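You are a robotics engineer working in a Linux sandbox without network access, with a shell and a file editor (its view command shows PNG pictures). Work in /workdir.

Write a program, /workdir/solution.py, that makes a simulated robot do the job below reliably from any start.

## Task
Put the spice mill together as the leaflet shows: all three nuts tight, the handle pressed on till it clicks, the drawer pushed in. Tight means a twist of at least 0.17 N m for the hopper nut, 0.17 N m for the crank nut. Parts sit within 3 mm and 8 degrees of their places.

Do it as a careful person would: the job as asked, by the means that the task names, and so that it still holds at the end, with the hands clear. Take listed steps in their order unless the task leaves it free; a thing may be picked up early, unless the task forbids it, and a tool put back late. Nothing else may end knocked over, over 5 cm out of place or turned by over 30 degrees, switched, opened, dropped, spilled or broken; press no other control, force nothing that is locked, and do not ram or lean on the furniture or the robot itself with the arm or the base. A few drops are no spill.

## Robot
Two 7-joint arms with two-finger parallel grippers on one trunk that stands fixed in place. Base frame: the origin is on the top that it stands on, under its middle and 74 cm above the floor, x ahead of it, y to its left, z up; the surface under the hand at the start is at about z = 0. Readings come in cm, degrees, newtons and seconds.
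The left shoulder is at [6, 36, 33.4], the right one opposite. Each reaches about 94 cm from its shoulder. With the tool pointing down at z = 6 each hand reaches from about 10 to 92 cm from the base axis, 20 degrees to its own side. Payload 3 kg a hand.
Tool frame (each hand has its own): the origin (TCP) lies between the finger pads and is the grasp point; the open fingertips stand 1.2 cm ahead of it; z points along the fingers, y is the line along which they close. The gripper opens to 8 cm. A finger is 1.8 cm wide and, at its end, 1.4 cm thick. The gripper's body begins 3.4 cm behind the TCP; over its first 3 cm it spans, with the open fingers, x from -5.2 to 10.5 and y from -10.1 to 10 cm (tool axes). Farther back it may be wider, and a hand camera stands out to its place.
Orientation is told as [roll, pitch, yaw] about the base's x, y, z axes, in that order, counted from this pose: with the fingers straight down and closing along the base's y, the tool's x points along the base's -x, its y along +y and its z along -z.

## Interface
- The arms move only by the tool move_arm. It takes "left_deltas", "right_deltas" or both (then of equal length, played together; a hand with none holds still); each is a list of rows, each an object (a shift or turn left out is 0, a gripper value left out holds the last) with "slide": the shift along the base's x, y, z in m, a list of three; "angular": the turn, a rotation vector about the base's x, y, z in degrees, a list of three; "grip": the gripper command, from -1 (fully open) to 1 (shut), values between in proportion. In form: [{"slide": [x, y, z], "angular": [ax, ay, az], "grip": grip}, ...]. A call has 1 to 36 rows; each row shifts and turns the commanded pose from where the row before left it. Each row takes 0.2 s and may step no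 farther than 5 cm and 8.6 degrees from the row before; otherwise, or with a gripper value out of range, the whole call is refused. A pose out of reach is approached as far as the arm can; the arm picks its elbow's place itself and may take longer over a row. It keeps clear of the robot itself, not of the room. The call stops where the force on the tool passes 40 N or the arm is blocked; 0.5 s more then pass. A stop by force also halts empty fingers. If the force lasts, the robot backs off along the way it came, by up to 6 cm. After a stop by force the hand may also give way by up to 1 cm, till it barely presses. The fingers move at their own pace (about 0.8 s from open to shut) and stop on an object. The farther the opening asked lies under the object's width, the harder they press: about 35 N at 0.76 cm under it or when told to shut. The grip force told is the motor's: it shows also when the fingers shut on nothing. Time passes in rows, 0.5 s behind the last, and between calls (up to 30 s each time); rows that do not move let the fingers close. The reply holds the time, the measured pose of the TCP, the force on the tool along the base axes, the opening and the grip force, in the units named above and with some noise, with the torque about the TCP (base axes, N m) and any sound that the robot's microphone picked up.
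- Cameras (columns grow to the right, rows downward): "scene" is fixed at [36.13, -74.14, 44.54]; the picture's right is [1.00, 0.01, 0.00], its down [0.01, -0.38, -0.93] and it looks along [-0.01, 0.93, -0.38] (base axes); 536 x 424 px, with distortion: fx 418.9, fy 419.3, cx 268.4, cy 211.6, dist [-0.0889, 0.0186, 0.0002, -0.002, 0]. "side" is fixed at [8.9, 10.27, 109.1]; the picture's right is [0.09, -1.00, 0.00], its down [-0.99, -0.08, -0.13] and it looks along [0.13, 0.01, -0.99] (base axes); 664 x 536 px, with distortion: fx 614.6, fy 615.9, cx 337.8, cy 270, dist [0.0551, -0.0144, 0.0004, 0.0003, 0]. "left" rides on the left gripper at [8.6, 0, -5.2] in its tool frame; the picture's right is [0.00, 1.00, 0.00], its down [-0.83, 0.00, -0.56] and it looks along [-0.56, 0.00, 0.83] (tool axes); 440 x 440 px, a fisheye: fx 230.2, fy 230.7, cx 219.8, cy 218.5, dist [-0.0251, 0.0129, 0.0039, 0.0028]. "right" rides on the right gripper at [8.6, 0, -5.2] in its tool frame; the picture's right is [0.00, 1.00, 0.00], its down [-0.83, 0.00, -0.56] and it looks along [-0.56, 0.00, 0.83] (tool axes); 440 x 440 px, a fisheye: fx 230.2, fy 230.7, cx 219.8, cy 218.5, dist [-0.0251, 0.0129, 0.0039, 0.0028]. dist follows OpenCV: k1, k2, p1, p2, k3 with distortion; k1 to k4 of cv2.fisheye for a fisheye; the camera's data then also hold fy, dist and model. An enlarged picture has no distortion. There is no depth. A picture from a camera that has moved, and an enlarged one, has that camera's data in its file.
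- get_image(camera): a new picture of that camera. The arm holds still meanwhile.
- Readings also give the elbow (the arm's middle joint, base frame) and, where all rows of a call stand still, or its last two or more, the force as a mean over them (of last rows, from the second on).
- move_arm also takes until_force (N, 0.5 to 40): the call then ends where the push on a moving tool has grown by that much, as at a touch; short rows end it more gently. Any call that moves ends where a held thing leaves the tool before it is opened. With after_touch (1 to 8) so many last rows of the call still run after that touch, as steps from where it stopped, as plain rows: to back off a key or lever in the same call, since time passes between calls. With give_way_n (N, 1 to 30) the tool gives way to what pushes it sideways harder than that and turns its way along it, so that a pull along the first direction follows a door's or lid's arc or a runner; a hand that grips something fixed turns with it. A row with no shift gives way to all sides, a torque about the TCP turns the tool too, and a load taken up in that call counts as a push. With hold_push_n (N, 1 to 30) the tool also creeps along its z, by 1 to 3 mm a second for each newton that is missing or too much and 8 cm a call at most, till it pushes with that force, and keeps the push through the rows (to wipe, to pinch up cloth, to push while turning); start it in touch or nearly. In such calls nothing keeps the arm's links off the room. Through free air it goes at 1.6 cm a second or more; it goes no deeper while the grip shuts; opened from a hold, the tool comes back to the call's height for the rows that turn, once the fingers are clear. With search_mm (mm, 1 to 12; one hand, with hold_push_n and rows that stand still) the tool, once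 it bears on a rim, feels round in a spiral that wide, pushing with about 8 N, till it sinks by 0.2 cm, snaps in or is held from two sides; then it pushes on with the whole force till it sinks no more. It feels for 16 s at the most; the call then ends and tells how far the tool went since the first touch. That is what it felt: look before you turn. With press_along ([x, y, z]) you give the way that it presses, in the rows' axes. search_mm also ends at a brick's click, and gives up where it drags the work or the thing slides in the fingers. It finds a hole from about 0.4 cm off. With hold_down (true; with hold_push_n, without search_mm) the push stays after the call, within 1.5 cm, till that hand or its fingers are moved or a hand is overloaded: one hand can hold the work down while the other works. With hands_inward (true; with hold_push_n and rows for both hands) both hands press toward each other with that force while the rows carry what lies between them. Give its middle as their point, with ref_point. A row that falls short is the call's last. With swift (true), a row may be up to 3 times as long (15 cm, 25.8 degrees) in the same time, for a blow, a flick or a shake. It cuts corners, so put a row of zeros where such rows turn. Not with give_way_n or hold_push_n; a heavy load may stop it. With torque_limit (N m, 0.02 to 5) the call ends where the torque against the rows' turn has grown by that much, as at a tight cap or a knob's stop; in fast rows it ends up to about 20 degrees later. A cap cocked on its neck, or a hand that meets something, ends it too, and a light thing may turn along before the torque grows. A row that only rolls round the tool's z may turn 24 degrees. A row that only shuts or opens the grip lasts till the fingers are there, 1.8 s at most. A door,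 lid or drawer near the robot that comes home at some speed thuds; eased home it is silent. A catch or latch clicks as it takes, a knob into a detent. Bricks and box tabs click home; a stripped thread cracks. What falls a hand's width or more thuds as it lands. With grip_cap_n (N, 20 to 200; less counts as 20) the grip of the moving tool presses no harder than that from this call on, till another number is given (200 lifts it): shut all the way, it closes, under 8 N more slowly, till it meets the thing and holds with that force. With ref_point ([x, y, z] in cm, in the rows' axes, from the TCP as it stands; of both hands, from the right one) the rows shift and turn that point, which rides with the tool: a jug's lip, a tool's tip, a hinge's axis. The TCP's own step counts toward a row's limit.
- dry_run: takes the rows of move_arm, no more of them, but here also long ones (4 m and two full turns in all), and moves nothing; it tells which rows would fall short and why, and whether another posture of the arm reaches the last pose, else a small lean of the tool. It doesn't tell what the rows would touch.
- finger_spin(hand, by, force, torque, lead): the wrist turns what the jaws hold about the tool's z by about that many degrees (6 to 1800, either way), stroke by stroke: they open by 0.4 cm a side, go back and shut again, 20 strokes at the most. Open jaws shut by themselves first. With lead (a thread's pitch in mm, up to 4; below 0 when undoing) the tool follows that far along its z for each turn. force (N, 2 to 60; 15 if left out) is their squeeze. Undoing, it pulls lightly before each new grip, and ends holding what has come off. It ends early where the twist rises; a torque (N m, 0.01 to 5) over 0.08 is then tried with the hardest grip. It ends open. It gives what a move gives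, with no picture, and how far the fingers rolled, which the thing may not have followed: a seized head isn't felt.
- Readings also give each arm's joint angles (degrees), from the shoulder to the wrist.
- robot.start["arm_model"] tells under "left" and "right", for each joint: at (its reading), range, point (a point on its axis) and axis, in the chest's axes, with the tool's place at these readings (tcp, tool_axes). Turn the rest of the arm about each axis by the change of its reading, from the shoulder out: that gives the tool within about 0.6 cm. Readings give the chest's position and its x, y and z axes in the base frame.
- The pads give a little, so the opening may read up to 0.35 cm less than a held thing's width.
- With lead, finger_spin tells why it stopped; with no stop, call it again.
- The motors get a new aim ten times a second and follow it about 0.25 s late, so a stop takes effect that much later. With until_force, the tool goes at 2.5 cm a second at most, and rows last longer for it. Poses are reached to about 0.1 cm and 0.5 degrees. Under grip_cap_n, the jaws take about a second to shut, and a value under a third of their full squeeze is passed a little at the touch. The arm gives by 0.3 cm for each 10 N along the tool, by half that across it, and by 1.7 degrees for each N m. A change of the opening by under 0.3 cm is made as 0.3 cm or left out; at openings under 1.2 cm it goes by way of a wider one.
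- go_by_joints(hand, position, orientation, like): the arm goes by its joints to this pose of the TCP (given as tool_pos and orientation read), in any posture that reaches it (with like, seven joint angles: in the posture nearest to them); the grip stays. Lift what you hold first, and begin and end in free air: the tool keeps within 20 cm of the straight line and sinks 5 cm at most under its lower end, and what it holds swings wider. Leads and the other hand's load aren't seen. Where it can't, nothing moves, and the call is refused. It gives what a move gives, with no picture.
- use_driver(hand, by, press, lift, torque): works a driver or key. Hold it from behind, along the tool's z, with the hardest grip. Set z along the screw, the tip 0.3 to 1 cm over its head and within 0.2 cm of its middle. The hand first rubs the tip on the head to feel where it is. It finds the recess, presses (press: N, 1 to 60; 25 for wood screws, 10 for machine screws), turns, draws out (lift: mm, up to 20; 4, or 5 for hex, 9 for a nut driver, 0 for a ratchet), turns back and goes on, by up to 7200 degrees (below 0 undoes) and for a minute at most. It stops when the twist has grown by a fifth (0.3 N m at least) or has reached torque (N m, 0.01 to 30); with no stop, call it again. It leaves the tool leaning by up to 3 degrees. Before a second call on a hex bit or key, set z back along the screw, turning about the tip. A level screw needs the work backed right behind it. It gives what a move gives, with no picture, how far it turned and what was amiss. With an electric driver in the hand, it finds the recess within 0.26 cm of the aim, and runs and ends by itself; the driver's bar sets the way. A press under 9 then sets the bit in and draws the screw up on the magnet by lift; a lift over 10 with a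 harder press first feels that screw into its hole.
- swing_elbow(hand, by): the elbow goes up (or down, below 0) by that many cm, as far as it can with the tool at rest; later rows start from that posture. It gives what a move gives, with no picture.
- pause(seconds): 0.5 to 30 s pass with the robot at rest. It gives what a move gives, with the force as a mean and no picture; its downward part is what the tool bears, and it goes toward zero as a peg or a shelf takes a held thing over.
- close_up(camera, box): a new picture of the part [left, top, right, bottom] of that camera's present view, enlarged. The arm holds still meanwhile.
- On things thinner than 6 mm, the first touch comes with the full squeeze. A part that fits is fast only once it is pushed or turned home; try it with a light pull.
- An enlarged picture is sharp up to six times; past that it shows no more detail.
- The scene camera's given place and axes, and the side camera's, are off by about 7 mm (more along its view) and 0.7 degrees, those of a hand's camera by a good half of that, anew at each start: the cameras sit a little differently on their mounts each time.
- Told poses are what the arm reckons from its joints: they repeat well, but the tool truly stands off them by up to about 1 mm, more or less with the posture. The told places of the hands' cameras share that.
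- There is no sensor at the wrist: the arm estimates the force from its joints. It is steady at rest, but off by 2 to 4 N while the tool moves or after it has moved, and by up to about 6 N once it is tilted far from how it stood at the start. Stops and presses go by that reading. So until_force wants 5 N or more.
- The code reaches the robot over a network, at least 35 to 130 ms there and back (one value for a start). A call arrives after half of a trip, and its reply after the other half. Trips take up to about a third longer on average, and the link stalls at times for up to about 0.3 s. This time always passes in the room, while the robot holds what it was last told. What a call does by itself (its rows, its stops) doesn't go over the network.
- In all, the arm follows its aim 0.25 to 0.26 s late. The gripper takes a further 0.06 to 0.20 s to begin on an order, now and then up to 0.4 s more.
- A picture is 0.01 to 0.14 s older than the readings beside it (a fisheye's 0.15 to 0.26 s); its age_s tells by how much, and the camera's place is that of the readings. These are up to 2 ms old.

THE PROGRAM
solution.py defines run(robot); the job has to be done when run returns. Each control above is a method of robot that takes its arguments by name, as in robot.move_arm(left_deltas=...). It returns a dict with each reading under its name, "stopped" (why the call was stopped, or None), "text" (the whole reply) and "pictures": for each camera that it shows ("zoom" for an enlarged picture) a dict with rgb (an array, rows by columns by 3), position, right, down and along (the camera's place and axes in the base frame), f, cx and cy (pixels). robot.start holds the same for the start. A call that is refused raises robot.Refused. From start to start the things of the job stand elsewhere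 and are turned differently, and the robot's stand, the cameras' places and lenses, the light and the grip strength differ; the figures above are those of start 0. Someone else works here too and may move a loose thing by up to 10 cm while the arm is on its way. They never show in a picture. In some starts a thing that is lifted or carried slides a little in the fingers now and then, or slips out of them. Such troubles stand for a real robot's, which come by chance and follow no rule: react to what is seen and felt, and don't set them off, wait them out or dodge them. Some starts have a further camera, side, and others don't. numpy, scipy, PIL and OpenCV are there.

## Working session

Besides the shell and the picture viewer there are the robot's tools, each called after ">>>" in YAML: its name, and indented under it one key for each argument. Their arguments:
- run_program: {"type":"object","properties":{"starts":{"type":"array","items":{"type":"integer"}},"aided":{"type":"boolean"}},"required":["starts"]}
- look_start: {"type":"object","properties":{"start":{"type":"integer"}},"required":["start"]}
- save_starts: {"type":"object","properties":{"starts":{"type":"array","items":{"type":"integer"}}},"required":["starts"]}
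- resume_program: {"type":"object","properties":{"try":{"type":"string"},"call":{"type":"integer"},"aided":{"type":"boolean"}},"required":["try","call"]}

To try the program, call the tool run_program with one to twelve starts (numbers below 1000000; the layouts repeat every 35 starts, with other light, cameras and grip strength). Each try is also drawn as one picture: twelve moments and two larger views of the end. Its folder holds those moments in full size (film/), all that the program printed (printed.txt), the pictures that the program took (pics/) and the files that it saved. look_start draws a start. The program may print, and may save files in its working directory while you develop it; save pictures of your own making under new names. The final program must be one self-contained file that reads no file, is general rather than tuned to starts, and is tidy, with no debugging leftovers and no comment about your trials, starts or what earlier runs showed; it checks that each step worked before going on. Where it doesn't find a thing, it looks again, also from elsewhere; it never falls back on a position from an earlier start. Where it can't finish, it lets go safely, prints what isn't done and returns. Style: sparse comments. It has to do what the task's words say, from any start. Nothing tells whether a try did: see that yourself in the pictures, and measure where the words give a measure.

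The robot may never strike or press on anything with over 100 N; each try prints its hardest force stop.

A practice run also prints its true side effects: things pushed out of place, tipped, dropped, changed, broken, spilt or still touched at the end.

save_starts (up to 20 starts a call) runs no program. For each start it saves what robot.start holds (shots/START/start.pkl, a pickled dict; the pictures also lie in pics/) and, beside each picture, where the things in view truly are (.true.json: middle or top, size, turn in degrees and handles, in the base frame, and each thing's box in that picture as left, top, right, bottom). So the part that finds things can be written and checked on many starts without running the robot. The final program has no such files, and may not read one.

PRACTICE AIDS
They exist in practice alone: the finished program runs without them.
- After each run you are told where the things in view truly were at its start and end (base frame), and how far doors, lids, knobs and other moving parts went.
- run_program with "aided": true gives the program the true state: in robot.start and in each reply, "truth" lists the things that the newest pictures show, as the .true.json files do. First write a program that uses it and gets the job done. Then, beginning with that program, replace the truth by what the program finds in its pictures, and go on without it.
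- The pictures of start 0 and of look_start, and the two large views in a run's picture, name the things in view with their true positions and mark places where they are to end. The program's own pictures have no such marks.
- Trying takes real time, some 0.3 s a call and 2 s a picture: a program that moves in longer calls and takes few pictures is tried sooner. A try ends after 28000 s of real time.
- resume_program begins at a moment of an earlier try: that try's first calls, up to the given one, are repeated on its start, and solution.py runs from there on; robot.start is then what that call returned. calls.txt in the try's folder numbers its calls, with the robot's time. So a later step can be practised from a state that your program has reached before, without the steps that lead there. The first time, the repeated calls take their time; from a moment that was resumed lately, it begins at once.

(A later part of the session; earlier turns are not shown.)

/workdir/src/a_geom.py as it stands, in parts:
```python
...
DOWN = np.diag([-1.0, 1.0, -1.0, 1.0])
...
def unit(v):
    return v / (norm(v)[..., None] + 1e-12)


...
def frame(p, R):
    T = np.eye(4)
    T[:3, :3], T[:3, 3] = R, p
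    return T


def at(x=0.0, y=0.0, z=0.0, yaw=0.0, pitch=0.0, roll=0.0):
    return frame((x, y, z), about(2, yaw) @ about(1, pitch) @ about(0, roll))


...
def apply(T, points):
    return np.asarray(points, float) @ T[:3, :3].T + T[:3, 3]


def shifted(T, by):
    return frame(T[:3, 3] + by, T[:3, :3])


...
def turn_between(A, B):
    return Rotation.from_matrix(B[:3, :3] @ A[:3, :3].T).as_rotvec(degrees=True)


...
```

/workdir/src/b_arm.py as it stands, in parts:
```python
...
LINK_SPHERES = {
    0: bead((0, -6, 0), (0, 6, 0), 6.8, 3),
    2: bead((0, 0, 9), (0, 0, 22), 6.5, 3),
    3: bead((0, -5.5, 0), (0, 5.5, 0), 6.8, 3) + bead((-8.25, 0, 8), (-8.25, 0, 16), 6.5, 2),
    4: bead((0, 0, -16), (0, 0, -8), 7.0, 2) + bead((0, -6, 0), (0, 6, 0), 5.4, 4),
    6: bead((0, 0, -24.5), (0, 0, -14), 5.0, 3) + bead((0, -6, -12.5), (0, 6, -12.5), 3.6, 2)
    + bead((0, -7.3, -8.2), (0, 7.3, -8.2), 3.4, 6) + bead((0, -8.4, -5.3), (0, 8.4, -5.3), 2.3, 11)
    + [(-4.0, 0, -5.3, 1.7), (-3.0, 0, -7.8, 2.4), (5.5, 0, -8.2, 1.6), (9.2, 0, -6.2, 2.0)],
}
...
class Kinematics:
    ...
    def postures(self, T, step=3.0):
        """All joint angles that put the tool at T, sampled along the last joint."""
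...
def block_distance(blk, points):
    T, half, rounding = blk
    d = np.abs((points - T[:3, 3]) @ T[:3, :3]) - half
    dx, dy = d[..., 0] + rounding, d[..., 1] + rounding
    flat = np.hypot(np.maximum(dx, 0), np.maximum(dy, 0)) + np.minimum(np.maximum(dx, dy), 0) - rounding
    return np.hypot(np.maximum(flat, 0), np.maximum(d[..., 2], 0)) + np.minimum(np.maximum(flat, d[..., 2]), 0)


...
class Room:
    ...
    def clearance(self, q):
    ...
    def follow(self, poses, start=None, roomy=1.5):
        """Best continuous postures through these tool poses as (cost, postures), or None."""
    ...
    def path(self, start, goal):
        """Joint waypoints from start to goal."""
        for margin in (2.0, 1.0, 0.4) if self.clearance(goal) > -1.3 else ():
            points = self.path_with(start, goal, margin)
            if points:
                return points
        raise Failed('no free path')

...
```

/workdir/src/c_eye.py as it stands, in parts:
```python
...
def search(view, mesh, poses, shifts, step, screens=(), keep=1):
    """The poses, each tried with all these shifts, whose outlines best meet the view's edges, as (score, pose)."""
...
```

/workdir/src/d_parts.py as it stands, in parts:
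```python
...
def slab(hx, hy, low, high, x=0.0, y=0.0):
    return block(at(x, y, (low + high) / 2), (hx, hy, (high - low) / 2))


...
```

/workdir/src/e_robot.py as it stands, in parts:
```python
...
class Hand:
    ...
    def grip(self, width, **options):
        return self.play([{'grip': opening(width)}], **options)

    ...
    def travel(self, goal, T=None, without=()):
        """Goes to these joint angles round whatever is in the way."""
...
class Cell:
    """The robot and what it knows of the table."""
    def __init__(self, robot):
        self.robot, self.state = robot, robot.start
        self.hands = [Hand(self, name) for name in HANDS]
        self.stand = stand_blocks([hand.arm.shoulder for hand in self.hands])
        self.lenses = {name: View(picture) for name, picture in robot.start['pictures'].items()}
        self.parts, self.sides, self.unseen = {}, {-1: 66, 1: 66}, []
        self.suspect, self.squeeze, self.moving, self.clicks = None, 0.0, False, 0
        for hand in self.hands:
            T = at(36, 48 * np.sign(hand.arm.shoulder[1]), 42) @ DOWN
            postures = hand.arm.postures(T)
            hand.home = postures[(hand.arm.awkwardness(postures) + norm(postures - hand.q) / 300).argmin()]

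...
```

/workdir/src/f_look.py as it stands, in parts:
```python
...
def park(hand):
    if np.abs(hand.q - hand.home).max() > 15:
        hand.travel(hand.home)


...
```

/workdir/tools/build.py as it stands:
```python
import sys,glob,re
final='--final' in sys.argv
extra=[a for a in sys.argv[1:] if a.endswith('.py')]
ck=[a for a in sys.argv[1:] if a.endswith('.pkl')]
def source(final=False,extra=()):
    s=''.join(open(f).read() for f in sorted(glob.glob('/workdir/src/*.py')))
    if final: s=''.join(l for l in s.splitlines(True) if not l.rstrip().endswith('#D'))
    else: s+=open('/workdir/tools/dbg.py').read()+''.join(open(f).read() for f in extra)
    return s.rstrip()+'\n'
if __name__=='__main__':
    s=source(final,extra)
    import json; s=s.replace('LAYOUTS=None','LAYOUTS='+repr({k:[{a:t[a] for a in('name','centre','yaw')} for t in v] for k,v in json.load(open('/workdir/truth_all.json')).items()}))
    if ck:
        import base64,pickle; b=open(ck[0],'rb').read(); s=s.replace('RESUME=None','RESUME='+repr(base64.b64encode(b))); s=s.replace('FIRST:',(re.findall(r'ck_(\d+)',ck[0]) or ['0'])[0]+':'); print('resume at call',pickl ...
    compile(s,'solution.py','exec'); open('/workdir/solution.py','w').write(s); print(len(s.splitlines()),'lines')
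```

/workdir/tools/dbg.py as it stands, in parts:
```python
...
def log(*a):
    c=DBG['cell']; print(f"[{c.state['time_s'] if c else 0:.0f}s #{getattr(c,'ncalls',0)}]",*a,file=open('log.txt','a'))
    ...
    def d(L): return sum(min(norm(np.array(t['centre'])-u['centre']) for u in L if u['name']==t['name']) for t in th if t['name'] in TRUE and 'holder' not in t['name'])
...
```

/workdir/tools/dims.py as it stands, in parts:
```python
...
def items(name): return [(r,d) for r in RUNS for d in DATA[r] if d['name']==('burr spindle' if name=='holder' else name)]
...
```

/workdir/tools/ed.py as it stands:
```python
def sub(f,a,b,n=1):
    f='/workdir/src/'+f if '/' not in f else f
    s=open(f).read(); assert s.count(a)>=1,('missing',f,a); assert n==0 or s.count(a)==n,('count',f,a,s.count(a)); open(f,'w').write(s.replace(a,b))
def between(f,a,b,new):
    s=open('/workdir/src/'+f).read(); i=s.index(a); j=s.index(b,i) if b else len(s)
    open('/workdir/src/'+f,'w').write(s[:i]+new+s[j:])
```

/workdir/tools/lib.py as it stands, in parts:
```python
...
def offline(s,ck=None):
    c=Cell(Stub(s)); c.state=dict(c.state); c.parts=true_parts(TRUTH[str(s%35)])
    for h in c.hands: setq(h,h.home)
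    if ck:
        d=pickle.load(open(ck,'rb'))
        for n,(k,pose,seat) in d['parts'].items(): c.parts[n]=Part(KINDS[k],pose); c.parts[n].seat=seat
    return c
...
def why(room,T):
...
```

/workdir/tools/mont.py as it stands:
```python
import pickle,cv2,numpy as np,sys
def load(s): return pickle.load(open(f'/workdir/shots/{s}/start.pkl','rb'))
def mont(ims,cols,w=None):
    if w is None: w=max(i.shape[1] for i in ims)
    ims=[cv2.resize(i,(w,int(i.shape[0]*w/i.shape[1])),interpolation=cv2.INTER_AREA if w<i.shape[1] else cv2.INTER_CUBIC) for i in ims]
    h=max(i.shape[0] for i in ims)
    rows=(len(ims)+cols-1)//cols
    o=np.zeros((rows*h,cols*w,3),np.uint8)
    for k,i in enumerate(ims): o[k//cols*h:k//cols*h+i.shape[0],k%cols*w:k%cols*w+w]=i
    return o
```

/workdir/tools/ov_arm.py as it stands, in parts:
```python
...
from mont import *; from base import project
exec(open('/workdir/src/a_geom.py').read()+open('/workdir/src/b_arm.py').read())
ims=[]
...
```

```bash
cd /workdir; cat > tools/x_7.py <<'E'
import re
def run(robot):
    cell=Cell(robot); cell.unseen=[slab(100,100,0,12)]
    for h in cell.hands:
        park(h.other); h.grip(4)
        for yaw0 in (0,180):
            T0=at(32,-36,24,yaw0-10)@DOWN
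            p=h.room().follow([T0])
            if not p: log('no',h.name,yaw0); continue
            h.travel(p[1][0],T0)
            for pitch in ((0,20,30,40,50,60) if yaw0==0 else (0,-15,-30,-40)):
              for side in (0,30):
                C=at(6,-36,0,side)
                A=C@at(20,0,1.7,yaw0,pitch)@DOWN; B=C@at(2,0,1.7,yaw0,pitch)@DOWN
                rows=[{'slide':list((A-h.pose)[:3,3]/100),'angular':list(turn_between(h.pose,A))},{'slide':list((B-A)[:3,3]/100)}]
                t=robot.dry_run(**{h.name+'_deltas':rows})['text']
                room=h.room(); room.blocks=[]
                ok=[r for r in np.arange(20,2,-.25) if len(qs:=h.arm.postures(C@at(r,0,11.7,yaw0,pitch)@DOWN@np.eye(4)))]
                lim=next((r for r in np.arange(20,2,-.25) if not why_ok(room,C@at(r,0,1.7,yaw0,pitch)@DOWN)),None)
                log(h.name,yaw0,pitch,side,'model',lim,'|',t.replace('\n',' ')[:330])
def why_ok(room,T):
    qs=room.arm.postures(T,6.)
    return len(qs) and room.clearance(qs).max()>0
E
python3 tools/build.py tools/x_7.py
```

```text
2488 lines
```

>>> run_program:
  starts: [16]

```text
start 16: the program ran to its end; ended at 7 s after 4 calls; force stops 0; side effects: none; picture: runs/044_start16/film.png
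truly, at the start (base frame, cm): spice mill case middle [21.3, -10.1, 5.3], turned 91.0 degrees; burr spindle middle [43.3, -4.8, 6.2], turned -66.0 degrees; burr ring middle [37.6, 15.7, 1.2], turned 46.0 degrees; mill hopper middle [11.6, 15.6, 2.3], turned 179.0 degrees; spindle collar middle [30.5, 21.7, 0.6], turned -172.0 degrees; mill crank middle [25.9, -42.7, 1.2], turned -98.0 degrees; mill drawer middle [39.4, -41.8, 1.9], turned 51.0 degrees; hopper nut middle [22.9, -33.3, 0.7], turned -45.0 degrees; hopper nut middle [37.3, -16.3, 0.7], turned 98.0 degrees; crank nut middle [16.8, -36.1, 1.0], turned -15.0 degrees; crank handle middle [28.7, -54.0, 1.3], turned -119.0 degrees; mill leaflet middle [63.6, -8.1, 13.3], turned -92.0 degrees; spindle holder middle [43.3, -4.8, 0.9], turned -66.0 degrees
truly, at the end (base frame, cm): spice mill case middle [21.3, -10.1, 5.3], turned 91.0 degrees; burr spindle middle [43.3, -4.8, 6.2], turned -66.0 degrees; burr ring middle [37.6, 15.7, 1.2], turned 46.0 degrees; mill hopper middle [11.6, 15.6, 2.3], turned 179.0 degrees; spindle collar middle [30.5, 21.7, 0.6], turned -172.0 degrees; mill crank middle [25.9, -42.7, 1.2], turned -98.0 degrees; mill drawer middle [39.4, -41.8, 1.9], turned 51.0 degrees; hopper nut middle [22.9, -33.3, 0.7], turned -45.0 degrees; hopper nut middle [37.3, -16.3, 0.7], turned 98.0 degrees; crank nut middle [16.8, -36.1, 1.0], turned -15.0 degrees; crank handle middle [28.7, -54.0, 1.3], turned -119.0 degrees
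```

```bash
cd /workdir; cat runs/044_start16/log.txt | cut -c1-300
```

```text
[2s #2] no left 0
[2s #2] no left 180
[7s #4] no right 0
[7s #4] no right 180
```

```bash
cd /workdir/tools; cat > t_a.py <<'E'
from lib import *
c=offline(16); c.parts={}; c.unseen=[slab(100,100,0,12)]
for h in c.hands:
  for yaw in (-10,170):
    for x,y in ((32,-36),(32,-28),(38,-28)):
      print(h.name,yaw,x,y,why(h.room(4),at(x,y,24,yaw)@DOWN), h.room(4).follow([at(x,y,24,yaw)@DOWN]))
E
OMP_NUM_THREADS=1 python3 t_a.py | cut -c1-200
```

```text
left -10 32 -36 -3.0  None
left -10 32 -28 ok4.0 (np.float64(0.20552098104457436), array([[57.84008955, 30.38696271, 12.27664269, 90.01240421, -7.10814415, 60.36605504, 62.        ]]))
left -10 38 -28 ok3.5 (np.float64(0.18265870677404522), array([[57.74892833, 34.88648736,  7.43378493, 82.1544801 , -4.75281147, 63.26496236, 56.        ]]))
left 170 32 -36 -3.0  None
left 170 32 -28 ok4.0 (np.float64(0.20552098104457445), array([[  57.84008955,   30.38696271,   12.27664269,   90.01240421,   -7.10814415,   60.36605504, -118.        ]]))
left 170 38 -28 ok3.5 (np.float64(0.182658706774045), array([[  57.74892833,   34.88648736,    7.43378493,   82.1544801 ,   -4.75281147,   63.26496236, -124.        ]]))
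right -10 32 -36 -0.5 stand[ 2.5  2.5 40. ]:link3:-0.5 None
right -10 32 -28 ok6.8 (np.float64(1.3781146757143037), array([[-28.44106085, -65.45324867,  51.17370485, 169.66745859,  48.11187334,  72.15702569, -10.        ]]))
right -10 38 -28 ok9.0 (np.float64(0.008540196632751457), array([[ 17.32270739, -31.98516215,  -3.63919089, 164.44163029,  -2.61284931,  47.5212795 ,  26.        ]]))
right 170 32 -36 -7.1 blk[150.  50.  75.]:link3#6:-7.1 None
right 170 32 -28 -0.9 blk[150.  50.  75.]:link3#6:-0.9 None
right 170 38 -28 ok9.0 (np.float64(0.08321246437887375), array([[  27.2935148 ,  -32.79062799,  -14.68334689,  164.26789347,  -10.61883808,   48.15494761, -148.        ]]))
```

```bash
cd /workdir; sed -i 's/T0=at(32,-36,24,yaw0-10)/T0=at(38,-28,24,yaw0)/' tools/x_7.py; python3 - <<'E'
import sys; sys.path.insert(0,'tools')
from ed import *
sub('e_robot.py',"at(36, 48 * np.sign(hand.arm.shoulder[1]), 42)","at(38, 46 * np.sign(hand.arm.shoulder[1]), 54)")
E
python3 tools/build.py tools/x_7.py
```

```text
2488 lines
```

>>> run_program:
  starts: [16]

```text
start 16: the program ran to its end; ended at 29 s after 49 calls; force stops 0; side effects: none; picture: runs/045_start16/film.png
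truly, at the start (base frame, cm): spice mill case middle [21.3, -10.1, 5.3], turned 91.0 degrees; burr spindle middle [43.3, -4.8, 6.2], turned -66.0 degrees; burr ring middle [37.6, 15.7, 1.2], turned 46.0 degrees; mill hopper middle [11.6, 15.6, 2.3], turned 179.0 degrees; spindle collar middle [30.5, 21.7, 0.6], turned -172.0 degrees; mill crank middle [25.9, -42.7, 1.2], turned -98.0 degrees; mill drawer middle [39.4, -41.8, 1.9], turned 51.0 degrees; hopper nut middle [22.9, -33.3, 0.7], turned -45.0 degrees; hopper nut middle [37.3, -16.3, 0.7], turned 98.0 degrees; crank nut middle [16.8, -36.1, 1.0], turned -15.0 degrees; crank handle middle [28.7, -54.0, 1.3], turned -119.0 degrees; mill leaflet middle [63.6, -8.1, 13.3], turned -92.0 degrees; spindle holder middle [43.3, -4.8, 0.9], turned -66.0 degrees
truly, at the end (base frame, cm): spice mill case middle [21.3, -10.1, 5.3], turned 91.0 degrees; burr spindle middle [43.3, -4.8, 6.2], turned -66.0 degrees; burr ring middle [37.6, 15.7, 1.2], turned 46.0 degrees; mill hopper middle [11.6, 15.6, 2.3], turned 179.0 degrees; spindle collar middle [30.5, 21.7, 0.6], turned -172.0 degrees; mill crank middle [25.9, -42.7, 1.2], turned -98.0 degrees; mill drawer middle [39.4, -41.8, 1.9], turned 51.0 degrees; hopper nut middle [22.9, -33.3, 0.7], turned -45.0 degrees; hopper nut middle [37.3, -16.3, 0.7], turned 98.0 degrees; crank nut middle [16.8, -36.1, 1.0], turned -15.0 degrees; crank handle middle [28.7, -54.0, 1.3], turned -119.0 degrees; spindle holder middle [43.3, -4.8, 0.9], turned -66.0 degrees; mill leaflet middle [63.6, -8.1, 13.3], turned -92.0 degrees
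```

```bash
cd /workdir; cat runs/045_start16/log.txt | cut -c1-260
```

```text
[5s #3] left 0 0 0 model 19.25 | left hand would fall short: row 1, 2 (row 1: the arm would meet the robot's body; short by 2.3 cm and 0.0 degrees; no clear posture reaches the last pose from here)
[5s #3] left 0 0 30 model 20.0 | left hand would fall short: row 1, 2 (row 1: the arm would meet the robot's body; short by 2.9 cm and 3.0 degrees; no clear posture reaches the last pose from here)
[5s #3] left 0 20 0 model 16.5 | left hand would fall short: row 2 (row 2: the arm would meet the robot's body; short by 16.2 cm and 0.0 degrees; no clear posture reaches the last pose from here)
[5s #3] left 0 20 30 model 17.5 | left hand would fall short: row 2 (row 2: the arm would meet the robot's body; short by 16.3 cm and 0.0 degrees; no clear posture reaches the last pose from here)
[5s #3] left 0 30 0 model 15.0 | left hand would fall short: row 2 (row 2: the arm would meet the robot's body; short by 14.2 cm and 0.0 degrees; no clear posture reaches the last pose from here)
[5s #3] left 0 30 30 model 15.75 | left hand would fall short: row 2 (row 2: the arm would meet the robot's body; short by 14.5 cm and 0.0 degrees; no clear posture reaches the last pose from here)
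[5s #3] left 0 40 0 model 20.0 | left hand would fall short: row 2 (row 2: the arm would meet the robot's body; short by 12.4 cm and 0.0 degrees; no clear posture reaches the last pose from here)
[5s #3] left 0 40 30 model 14.0 | left hand would fall short: row 2 (row 2: the arm would meet the robot's body; short by 12.7 cm and 0.0 degrees; no clear posture reaches the last pose from here)
[5s #3] left 0 50 0 model 20.0 | left hand would fall short: row 1, 2 (row 1: the arm is stretched; short by 3.3 cm and 6.0 degrees; no clear posture reaches the last pose from here)
[5s #3] left 0 50 30 model 12.0 | left hand would fall short: row 2 (row 2: the arm would meet the robot's body; short by 10.8 cm and 0.0 degrees; no clear posture reaches the last pose from here)
[5s #3] left 0 60 0 model 20.0 | left hand would fall short: row 1, 2 (row 1: the arm is stretched; short by 6.1 cm and 14.0 degrees; no clear posture reaches the last pose from here)
[5s #3] left 0 60 30 model 20.0 | left hand would fall short: row 2 (row 2: the arm would meet the robot's body; short by 9.0 cm and 0.0 degrees; no clear posture reaches the last pose from here)
[12s #4] left 180 0 0 model 13.75 | left hand would fall short: row 2 (row 2: the arm would meet the robot's body; short by 13.5 cm and 0.0 degrees; no clear posture reaches the last pose from here)
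[12s #4] left 180 0 30 model 14.5 | left hand would fall short: row 2 (row 2: the arm would meet the robot's body; short by 13.8 cm and 0.0 degrees; no clear posture reaches the last pose from here)
[12s #4] left 180 -15 0 model 12.25 | left hand would fall short: row 2 (row 2: the arm would meet the other arm; short by 12.2 cm and 0.0 degrees; no clear posture reaches the last pose from here)
[12s #4] left 180 -15 30 model 13.0 | left hand would fall short: row 2 (row 2: the arm would meet the robot's body; short by 12.4 cm and 0.0 degrees; no clear posture reaches the last pose from here)
[12s #4] left 180 -30 0 model 10.5 | left hand would fall short: row 2 (row 2: the arm would meet the robot's body; short by 10.5 cm and 0.0 degrees; no clear posture reaches the last pose from here)
[12s #4] left 180 -30 30 model 11.5 | left hand would fall short: row 2 (row 2: the arm would meet the robot's body; short by 10.8 cm and 0.0 degrees; no clear posture reaches the last pose from here)
[12s #4] left 180 -40 0 model 20.0 | left hand would fall short: row 2 (row 2: the arm would meet the robot's body; short by 9.4 cm and 0.0 degrees; no clear posture reaches the last pose from here)
[12s #4] left 180 -40 30 model 20.0 | left hand would fall short: row 2 (row 2: the arm would meet the robot's body; short by 9.7 cm and 0.0 degrees; no clear posture reaches the last pose from here)
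[22s #8] right 0 0 0 model 19.25 | right hand would fall short: row 1, 2 (row 1: the arm would meet the robot's body; short by 13.3 cm and 0.0 degrees; no clear posture reaches the last pose from here)
[22s #8] right 0 0 30 model 20.0 | right hand would fall short: row 1, 2 (row 1: the arm would meet the robot's body; short by 12.8 cm and 14.0 degrees; no clear posture reaches the last pose from here)
[22s #8] right 0 20 0 model 16.5 | right hand would fall short: row 2 (row 2: the arm would meet the robot's body; short by 16.2 cm and 0.0 degrees; no clear posture reaches the last pose from here)
[22s #8] right 0 20 30 model 17.5 | right hand would fall short: row 2 (row 2: the arm would meet the robot's body; short by 16.3 cm and 0.0 degrees; no clear posture reaches the last pose from here)
[22s #8] right 0 30 0 model 15.0 | right hand would fall short: row 2 (row 2: joint 4 at its end (1 is at the shoulder); short by 14.4 cm and 0.0 degrees; no clear posture reaches the last pose from here)
[22s #8] right 0 30 30 model 15.75 | right hand would fall short: row 2 (row 2: joint 4 at its end (1 is at the shoulder); short by 14.5 cm and 0.0 degrees; no clear posture reaches the last pose from here)
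[22s #8] right 0 40 0 model 13.25 | right hand would fall short: row 2 (row 2: the arm would meet the robot's body; short by 12.4 cm and 0.0 degrees; no clear posture reaches the last pose from here)
[22s #8] right 0 40 30 model 14.0 | right hand would fall short: row 2 (row 2: the arm would meet the robot's body; short by 12.7 cm and 0.0 degrees; no clear posture reaches the last pose from here)
[22s #8] right 0 50 0 model 11.25 | right hand would fall short: row 2 (row 2: the arm would meet the robot's body; short by 10.7 cm and 0.0 degrees; no clear posture reaches the last pose from here)
[22s #8] right 0 50 30 model 12.0 | right hand would fall short: row 2 (row 2: the arm would meet the robot's body; short by 10.8 cm and 0.0 degrees; no clear posture reaches the last pose from here)
[22s #8] right 0 60 0 model 20.0 | right hand would fall short: row 2 (row 2: the arm would meet the robot's body; short by 8.7 cm and 0.0 degrees; no clear posture reaches the last pose from here)
[22s #8] right 0 60 30 model 20.0 | right hand would fall short: row 2 (row 2: the arm would meet the robot's body; short by 9.0 cm and 0.0 degrees; no clear posture reaches the last pose from here)
[28s #9] right 180 0 0 model 14.25 | right hand would fall short: row 1, 2 (row 1: the arm would meet the robot's body; short by 15.8 cm and 0.0 degrees; no clear posture reaches the last pose from here)
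[28s #9] right 180 0 30 model 14.5 | right hand would fall short: row 1, 2 (row 1: the arm would meet the robot's body; short by 16.0 cm and 18.0 degrees; no clear posture reaches the last pose from here)
[28s #9] right 180 -15 0 model 12.25 | right hand would fall short: row 1, 2 (row 1: joint 4, 7 at its end (1 is at the shoulder); short by 7.8 cm and 5.0 degrees; no clear posture reaches the last pose from here)
[28s #9] right 180 -15 30 model 13.0 | right hand would fall short: row 1, 2 (row 1: joint 4, 7 at its end (1 is at the shoulder); short by 9.0 cm and 12.0 degrees; no clear posture reaches the last pose from here)
[28s #9] right 180 -30 0 model 12.75 | right hand would fall short: row 2 (row 2: joint 4, 7 at its end (1 is at the shoulder); short by 12.6 cm and 0.0 degrees; no clear posture reaches the last pose from here)
[28s #9] right 180 -30 30 model 12.75 | right hand would fall short: row 2 (row 2: joint 4, 7 at its end (1 is at the shoulder); short by 12.7 cm and 0.0 degrees; no clear posture reaches the last pose from here)
[28s #9] right 180 -40 0 model 20.0 | right hand would fall short: row 2 (row 2: the arm would meet the robot's body; short by 9.4 cm and 0.0 degrees; no clear posture reaches the last pose from here)
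[28s #9] right 180 -40 30 model 20.0 | right hand would fall short: row 2 (row 2: the arm would meet the robot's body; short by 9.6 cm and 0.0 degrees; no clear posture reaches the last pose from here)
```

```bash
cd /workdir; cut -c1-120 runs/042_start0/printed.txt; python3 - <<'E'
import json,numpy as np
T=json.load(open('truth_all.json'))
for s,L in T.items():
    o=[]
    for t in L:
        if t['name'] in('mill leaflet','spice mill case','spindle holder'): continue
        x,y=t['centre'][:2]; r=np.hypot(x-6,abs(y)-36); rc=np.hypot(x,y)
        if r<16.5: o.append(f"{t['name']} r{r:.1f}@{np.degrees(np.arctan2(abs(y)-36,x-6)):.0f}")
        if rc<19: o.append(f"{t['name']} C({x},{y})")
    if o: print(s,o)
E
```

```text
50 0 model 0.5 True pos[48.05, -49.99, 1.45] o[0.1, 49.9, 0.3] F[0.3, -0.4, 2.2] M[-0.33, 0.08, -0.29] w4.0 g0.1
60 0 model 1.75 True pos[40.08, -49.96, 2.21] o[0.0, 59.7, -0.1] F[-0.6, 0.4, 2.5] M[-0.52, 0.0, -0.19] w4.0 g0.1
70 0 model 3.25 True pos[40.0, -49.96, 3.35] o[0.9, 70.1, 0.7] F[0.9, 0.4, 2.5] M[-0.58, -0.12, -0.16] w4.0 g0.1
80 0 model 4.75 True pos[39.99, -49.99, 4.3] o[0.2, 79.8, 0.2] F[-0.4, 0.4, 3.4] M[-0.54, -0.15, -0.29] w4.0 g0.1
90 0 model 6.0 True pos[32.01, -49.99, 5.17] o[-17.3, 89.9, -17.2] F[-0.4, -1.2, 3.8] M[-0.46, -0.29, -0.33] w4.0 g0.0
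-60 0 model 7.0 True pos[48.0, -50.01, 5.88] o[-0.1, -59.5, -60.2] F[-0.7, 3.3, 8.9] M[1.35, 0.42, -0.08] w4.0 g0.1
-45 0 model 4.25 True pos[48.07, -49.98, 3.21] o[0.1, -44.6, -59.7] F[1.9, -0.4, 3.8] M[0.54, 0.11, 0.03] w4.0 g0.2
0 25 model 1.25 True pos[48.1, -50.0, 2.56] o[24.9, 0.0, 60.0] F[-0.5, -0.9, 2.8] M[-0.15, 0.08, -0.17] w3.98 g0.0
0 45 model 4.5 True pos[48.03, -50.06, 4.11] o[44.7, 0.3, 80.1] F[0.3, -0.8, 2.2] M[-0.32, 0.05, -0.3] w4.0 g0.1
50 20 model 1.0 True pos[47.94, -50.0, 2.18] o[20.2, 49.8, 20.2] F[0.4, -0.8, 4.6] M[-0.36, 0.04, -0.2] w3.98 g0.0
1 ['crank nut C(12.6,-8.8)']
2 ['hopper nut C(7.5,-12.2)', 'mill crank r15.2@-15', 'mill hopper r15.2@36']
3 ['mill crank C(5.3,-11.5)']
4 ['mill drawer C(15.8,-0.7)']
5 ['crank handle C(7.6,-13.0)', 'hopper nut r16.4@-31']
6 ['hopper nut r14.7@-94', 'mill hopper C(12.3,14.4)', 'spindle collar C(17.2,-4.1)']
8 ['hopper nut C(3.5,-7.3)', 'mill hopper C(13.7,5.1)']
9 ['mill hopper C(15.7,5.1)']
10 ['crank nut C(11.2,6.6)']
13 ['crank nut C(17.6,-4.8)', 'hopper nut C(11.0,7.0)']
14 ['hopper nut r15.7@-5', 'mill hopper C(16.5,-8.0)']
16 ['crank nut r10.8@1']
18 ['crank nut r13.4@27']
19 ['burr ring C(12.2,5.8)', 'crank handle r14.8@-71']
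20 ['hopper nut C(18.0,-3.6)', 'mill crank r15.4@-2']
21 ['crank handle C(16.0,-9.2)', 'crank nut C(9.7,-15.4)', 'mill crank r15.9@21', 'spindle collar C(16.4,5.2)']
22 ['crank handle C(5.0,-11.5)', 'mill hopper C(13.5,9.2)']
23 ['crank nut r12.0@-28', 'mill hopper C(13.9,2.2)']
24 ['mill drawer C(15.0,-3.2)']
26 ['mill hopper r16.3@13']
27 ['mill crank r14.8@-57']
28 ['burr ring C(11.1,-3.1)']
29 ['crank nut r15.3@-53']
31 ['mill hopper C(16.7,-3.8)']
32 ['hopper nut C(17.4,4.9)']
34 ['crank handle C(11.4,-14.4)', 'crank nut C(12.0,1.7)']
```

```bash
cd /workdir; python3 - <<'E'
import sys; sys.path.insert(0,'tools')
from ed import *
sub('b_arm.py',"""    + [(-4.0, 0, -5.3, 1.7), (-3.0, 0, -7.8, 2.4), (5.5, 0, -8.2, 1.6), (9.2, 0, -6.2, 2.0)],""",
"""    + [(x, y, -4.3, 0.9) for x in (-0.9, 0.9) for y in (-9.2, -6.5, 6.5, 9.2)]
    + [(-4.2, 0, -5.3, 1.3), (-3.0, 0, -7.8, 2.4), (5.5, 0, -8.2, 1.6), (9.2, -0.5, -6.6, 1.6), (9.2, 0.5, -6.6, 1.6)],""")
E
cat > tools/x_7.py <<'E'
import re
def run(robot):
    cell=Cell(robot); cell.unseen=[slab(100,100,0,12)]; rng=np.random.default_rng(1); out=[]
    for h in cell.hands:
        park(h.other); h.grip(4)
        for yaw0 in (0,90,180,270):
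            T0=at(40,0,24,yaw0)@DOWN
            p=h.room().follow([T0])
            if not p: log('no',h.name,yaw0); continue
            h.travel(p[1][0],T0)
            for k in range(45):
                target=np.array([(0,0),(0,0),(6,36),(6,-36)][k%4]+(0,),float)
                side=rng.uniform(-80,80); z=rng.choice([1.7,1.7,3,8,14])
                C=at(*target,side)
                A=C@at(24,0,z); B=C@at(2,0,z)
                R=at(yaw=yaw0+rng.uniform(-45,45),pitch=rng.choice([0,0,15,30,45,-15,-30]))@DOWN
                A=frame(A[:3,3],R[:3,:3]); B=frame(B[:3,3],R[:3,:3])
                rows=[{'slide':list((A-h.pose)[:3,3]/100),'angular':list(turn_between(h.pose,A))},{'slide':list((B-A)[:3,3]/100)}]
                t=robot.dry_run(**{h.name+'_deltas':rows})['text']
                out.append((h.name,h.q,A,B,t))
    pickle.dump(out,open('probe.pkl','wb'))
E
python3 tools/build.py tools/x_7.py; grep -h 'out of reach' runs/04[0-3]*/log.txt | cut -c1-220 | sed 's/^.*says//' | sort | uniq -c
```

```text
2487 lines
      1  ["left hand out of reach, approached as far as the arm can: row 1 (row 1: the arm would meet the robot's body; short by 1.2 cm and 0.0 degrees)"]
      1  ["left hand out of reach, approached as far as the arm can: row 5 (row 5: the arm would meet the robot's body; short by 0.4 cm and 0.0 degrees)"]
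      1  ["right hand out of reach, approached as far as the arm can: row 1 (row 1: the arm would meet the robot's body; short by 0.3 cm and 0.0 degrees)"]
      1  ["right hand out of reach, approached as far as the arm can: row 3 (row 3: the arm would meet the robot's body; short by 1.7 cm and 3.0 degrees)"]
      1  ['left hand out of reach, approached as far as the arm can: row 1 (row 1: the arm would meet the other arm; short by 0.4 cm and 0.0 degrees)']
      1  ['left hand out of reach, approached as far as the arm can: row 1 (row 1: the arm would meet the other arm; short by 1.7 cm and 0.0 degrees)']
      1  ['left hand out of reach, approached as far as the arm can: row 2 (row 2: the arm would meet the other arm; short by 0.5 cm and 0.0 degrees)']
      1  ['left hand out of reach, approached as far as the arm can: row 2 (row 2: the arm would meet the other arm; short by 1.6 cm and 0.0 degrees)']
      1  ['left hand out of reach, approached as far as the arm can: row 5 (row 5: the arm would meet the other arm; short by 0.9 cm and 1.0 degrees)']
      1 [1243s #963] FAILED the right hand did not get there: out of reach
      1 [1410s #1006] FAILED the left hand did not get there: out of reach
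      1 [727s #568] FAILED the left hand did not get there: out of reach
```

>>> run_program:
  starts: [16]

```text
start 16: the program ran to its end; ended at 72 s after 373 calls; force stops 0; side effects: none; picture: runs/046_start16/film.png
truly, at the start (base frame, cm): spice mill case middle [21.3, -10.1, 5.3], turned 91.0 degrees; burr spindle middle [43.3, -4.8, 6.2], turned -66.0 degrees; burr ring middle [37.6, 15.7, 1.2], turned 46.0 degrees; mill hopper middle [11.6, 15.6, 2.3], turned 179.0 degrees; spindle collar middle [30.5, 21.7, 0.6], turned -172.0 degrees; mill crank middle [25.9, -42.7, 1.2], turned -98.0 degrees; mill drawer middle [39.4, -41.8, 1.9], turned 51.0 degrees; hopper nut middle [22.9, -33.3, 0.7], turned -45.0 degrees; hopper nut middle [37.3, -16.3, 0.7], turned 98.0 degrees; crank nut middle [16.8, -36.1, 1.0], turned -15.0 degrees; crank handle middle [28.7, -54.0, 1.3], turned -119.0 degrees; mill leaflet middle [63.6, -8.1, 13.3], turned -92.0 degrees; spindle holder middle [43.3, -4.8, 0.9], turned -66.0 degrees
truly, at the end (base frame, cm): spice mill case middle [21.3, -10.1, 5.3], turned 91.0 degrees; burr spindle middle [43.3, -4.8, 6.2], turned -66.0 degrees; burr ring middle [37.6, 15.7, 1.2], turned 46.0 degrees; mill hopper middle [11.6, 15.6, 2.3], turned 179.0 degrees; spindle collar middle [30.5, 21.7, 0.6], turned -172.0 degrees; mill crank middle [25.9, -42.7, 1.2], turned -98.0 degrees; mill drawer middle [39.4, -41.8, 1.9], turned 51.0 degrees; hopper nut middle [22.9, -33.3, 0.7], turned -45.0 degrees; hopper nut middle [37.3, -16.3, 0.7], turned 98.0 degrees; crank nut middle [16.8, -36.1, 1.0], turned -15.0 degrees; crank handle middle [28.7, -54.0, 1.3], turned -119.0 degrees; spindle holder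 middle [43.3, -4.8, 0.9], turned -66.0 degrees; mill leaflet middle [63.6, -8.1, 13.3], turned -92.0 degrees
```

```bash
cd /workdir/tools; cat > t_a.py <<'E'
from lib import *
import re
c=offline(16); P=pickle.load(open('/workdir/runs/046_start16/probe.pkl','rb'))
S=np.array(LINK_SPHERES[6]); res=collections.defaultdict(list); kinds=collections.Counter()
for name,q,A,B,t in P:
    m=re.search(r'short: row 2 \(row 2: (.*?); short by ([\d.]+) cm and ([\d.]+)',t)
    if not m: kinds['row1/none']+=1; continue
    kinds[m[1][:30]]+=1
    if 'would meet' not in m[1]: continue
    T=shifted(B,unit((A-B)[:3,3])*float(m[2])); cs=apply(T,S[:,:3])
    D=np.array([block_distance(b,cs)-S[:,3] for b in c.stand]); i,k=np.unravel_index(D.argmin(),D.shape)
    res[i].append((round(D.min(),1),k,cs[k].round(0).astype(int).tolist(),m[1][-5:]))
print(kinds)
for i in sorted(res):
    r=sorted(res[i]); print(i,c.stand[i][1],len(r),np.percentile([x[0] for x in r],[0,10,50,75,90,100]).round(1))
    for x in r[-7:]: print('    ',x[0],S[x[1]].round(0),x[2],x[3])
E
OMP_NUM_THREADS=1 python3 t_a.py | cut -c1-200
```

```text
Counter({'row1/none': 187, "the arm would meet the robot's": 149, 'the arm would meet the other a': 12, 'joint 4 at its end (1 is at th': 6, 'joint 4, 7 at its end (1 is at': 4, 'joint 4, 5 at its end
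0 [5.8 5.8 5. ] 13 [-2.7 -2.4 -2.1 -1.3 -0.8 -0.3]
     -2.1 [ 0. -8. -5.  2.] [3, 5, 8]  body
     -1.6 [ 0.  8. -5.  2.] [5, 4, 7]  body
     -1.5 [ 0. -7. -8.  3.] [5, -6, 9]  body
     -1.3 [-4.  0. -5.  1.] [5, 3, 10]  body
     -0.9 [ 0.  8. -5.  2.] [6, 4, 5]  body
     -0.8 [ 1. -9. -4.  1.] [4, -5, 5]  body
     -0.3 [ 0. -7. -8.  3.] [4, -8, 7]  body
1 [11.   3.2  2.2] 61 [-5.3 -4.3 -3.1 -1.8  0.   5. ]
     0.0 [  0.   6. -12.   4.] [10, 7, 14]  body
     0.0 [ 0. -7. -8.  3.] [12, -3, 9]  body
     0.1 [ 9. -0. -7.  2.] [10, -2, 10]  body
     0.3 [-4.  0. -5.  1.] [7, 4, 15]  body
     2.8 [ 0. -7. -8.  3.] [15, -4, 11]  body
     4.2 [  0.  -6. -12.   4.] [11, -8, 19]  body
     5.0 [ 0. -8. -5.  2.] [13, -7, 18] r arm
2 [ 2.5  2.5 40. ] 18 [-2.5 -0.8  0.3  1.3  2.4  3.5]
     0.4 [ 9. -0. -7.  2.] [0, 0, 24]  body
     0.9 [-4.  0. -5.  1.] [2, 1, 19]  body
     1.4 [-4.  0. -5.  1.] [2, 2, 21]  body
     1.7 [-4.  0. -5.  1.] [2, 3, 21]  body
     2.1 [-1.  9. -4.  1.] [4, 0, 18]  body
     3.0 [ 1. -9. -4.  1.] [5, 1, 18]  body
     3.5 [ 0.  7. -8.  3.] [4, -7, 21]  body
3 [ 6.5  6.5 14. ] 6 [-0.6 -0.3  1.4  3.3  3.4  3.4]
     -0.6 [  0.   0. -24.   5.] [17, 34, 24]  body
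     0.0 [ 0.  8. -5.  2.] [14, 32, 19] r arm
     -0.0 [ 9.  0. -7.  2.] [14, 35, 23] r arm
     2.9 [  0.   0. -24.   5.] [15, 25, 29]  body
     3.4 [  0.   0. -24.   5.] [20, 30, 25]  body
     3.4 [-4.  0. -5.  1.] [10, 26, 21]  body
4 [11.9  9.8  7.5] 32 [-0.3  0.2  1.2  1.8  2.6  6. ]
     1.9 [ 1.  9. -4.  1.] [17, 32, 12]  body
     2.0 [-4.  0. -5.  1.] [17, 31, 7]  body
     2.1 [-4.  0. -5.  1.] [17, 32, 8]  body
     2.6 [ 9. -0. -7.  2.] [18, 36, 6]  body
     2.6 [ 9.  0. -7.  2.] [18, 36, 8]  body
     3.7 [ 0.  8. -5.  2.] [19, 35, 18]  body
     6.0 [ 1. -9. -4.  1.] [20, 28, 6] r arm
5 [ 6.5  6.5 14. ] 5 [0.3 0.3 4.3 4.8 6.8 8.2]
     0.3 [ 9.  0. -7.  2.] [14, -37, 18] r arm
     0.4 [  0.   0. -24.   5.] [18, -37, 25]  body
     4.3 [ 0.  7. -8.  3.] [20, -36, 22] r arm
     4.8 [ 0.  7. -8.  3.] [19, -28, 22] r arm
     8.2 [ 9.  0. -7.  2.] [19, -27, 24] r arm
6 [11.9  9.8  7.5] 26 [ 0.1  0.5  1.3  2.   3.6 11.3]
     2.1 [ 0. -8. -5.  2.] [18, -32, 6]  body
     2.4 [ 9. -0. -7.  2.] [18, -36, 8]  body
     2.5 [ 0. -8. -5.  2.] [11, -26, 19] r arm
     3.6 [ 0. -8. -5.  2.] [15, -25, 19] r arm
     3.7 [ 1.  9. -4.  1.] [18, -33, 12] r arm
     7.8 [-1. -9. -4.  1.] [22, -34, 18] r arm
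     11.3 [-1. -9. -4.  1.] [26, -34, 18]  body
```

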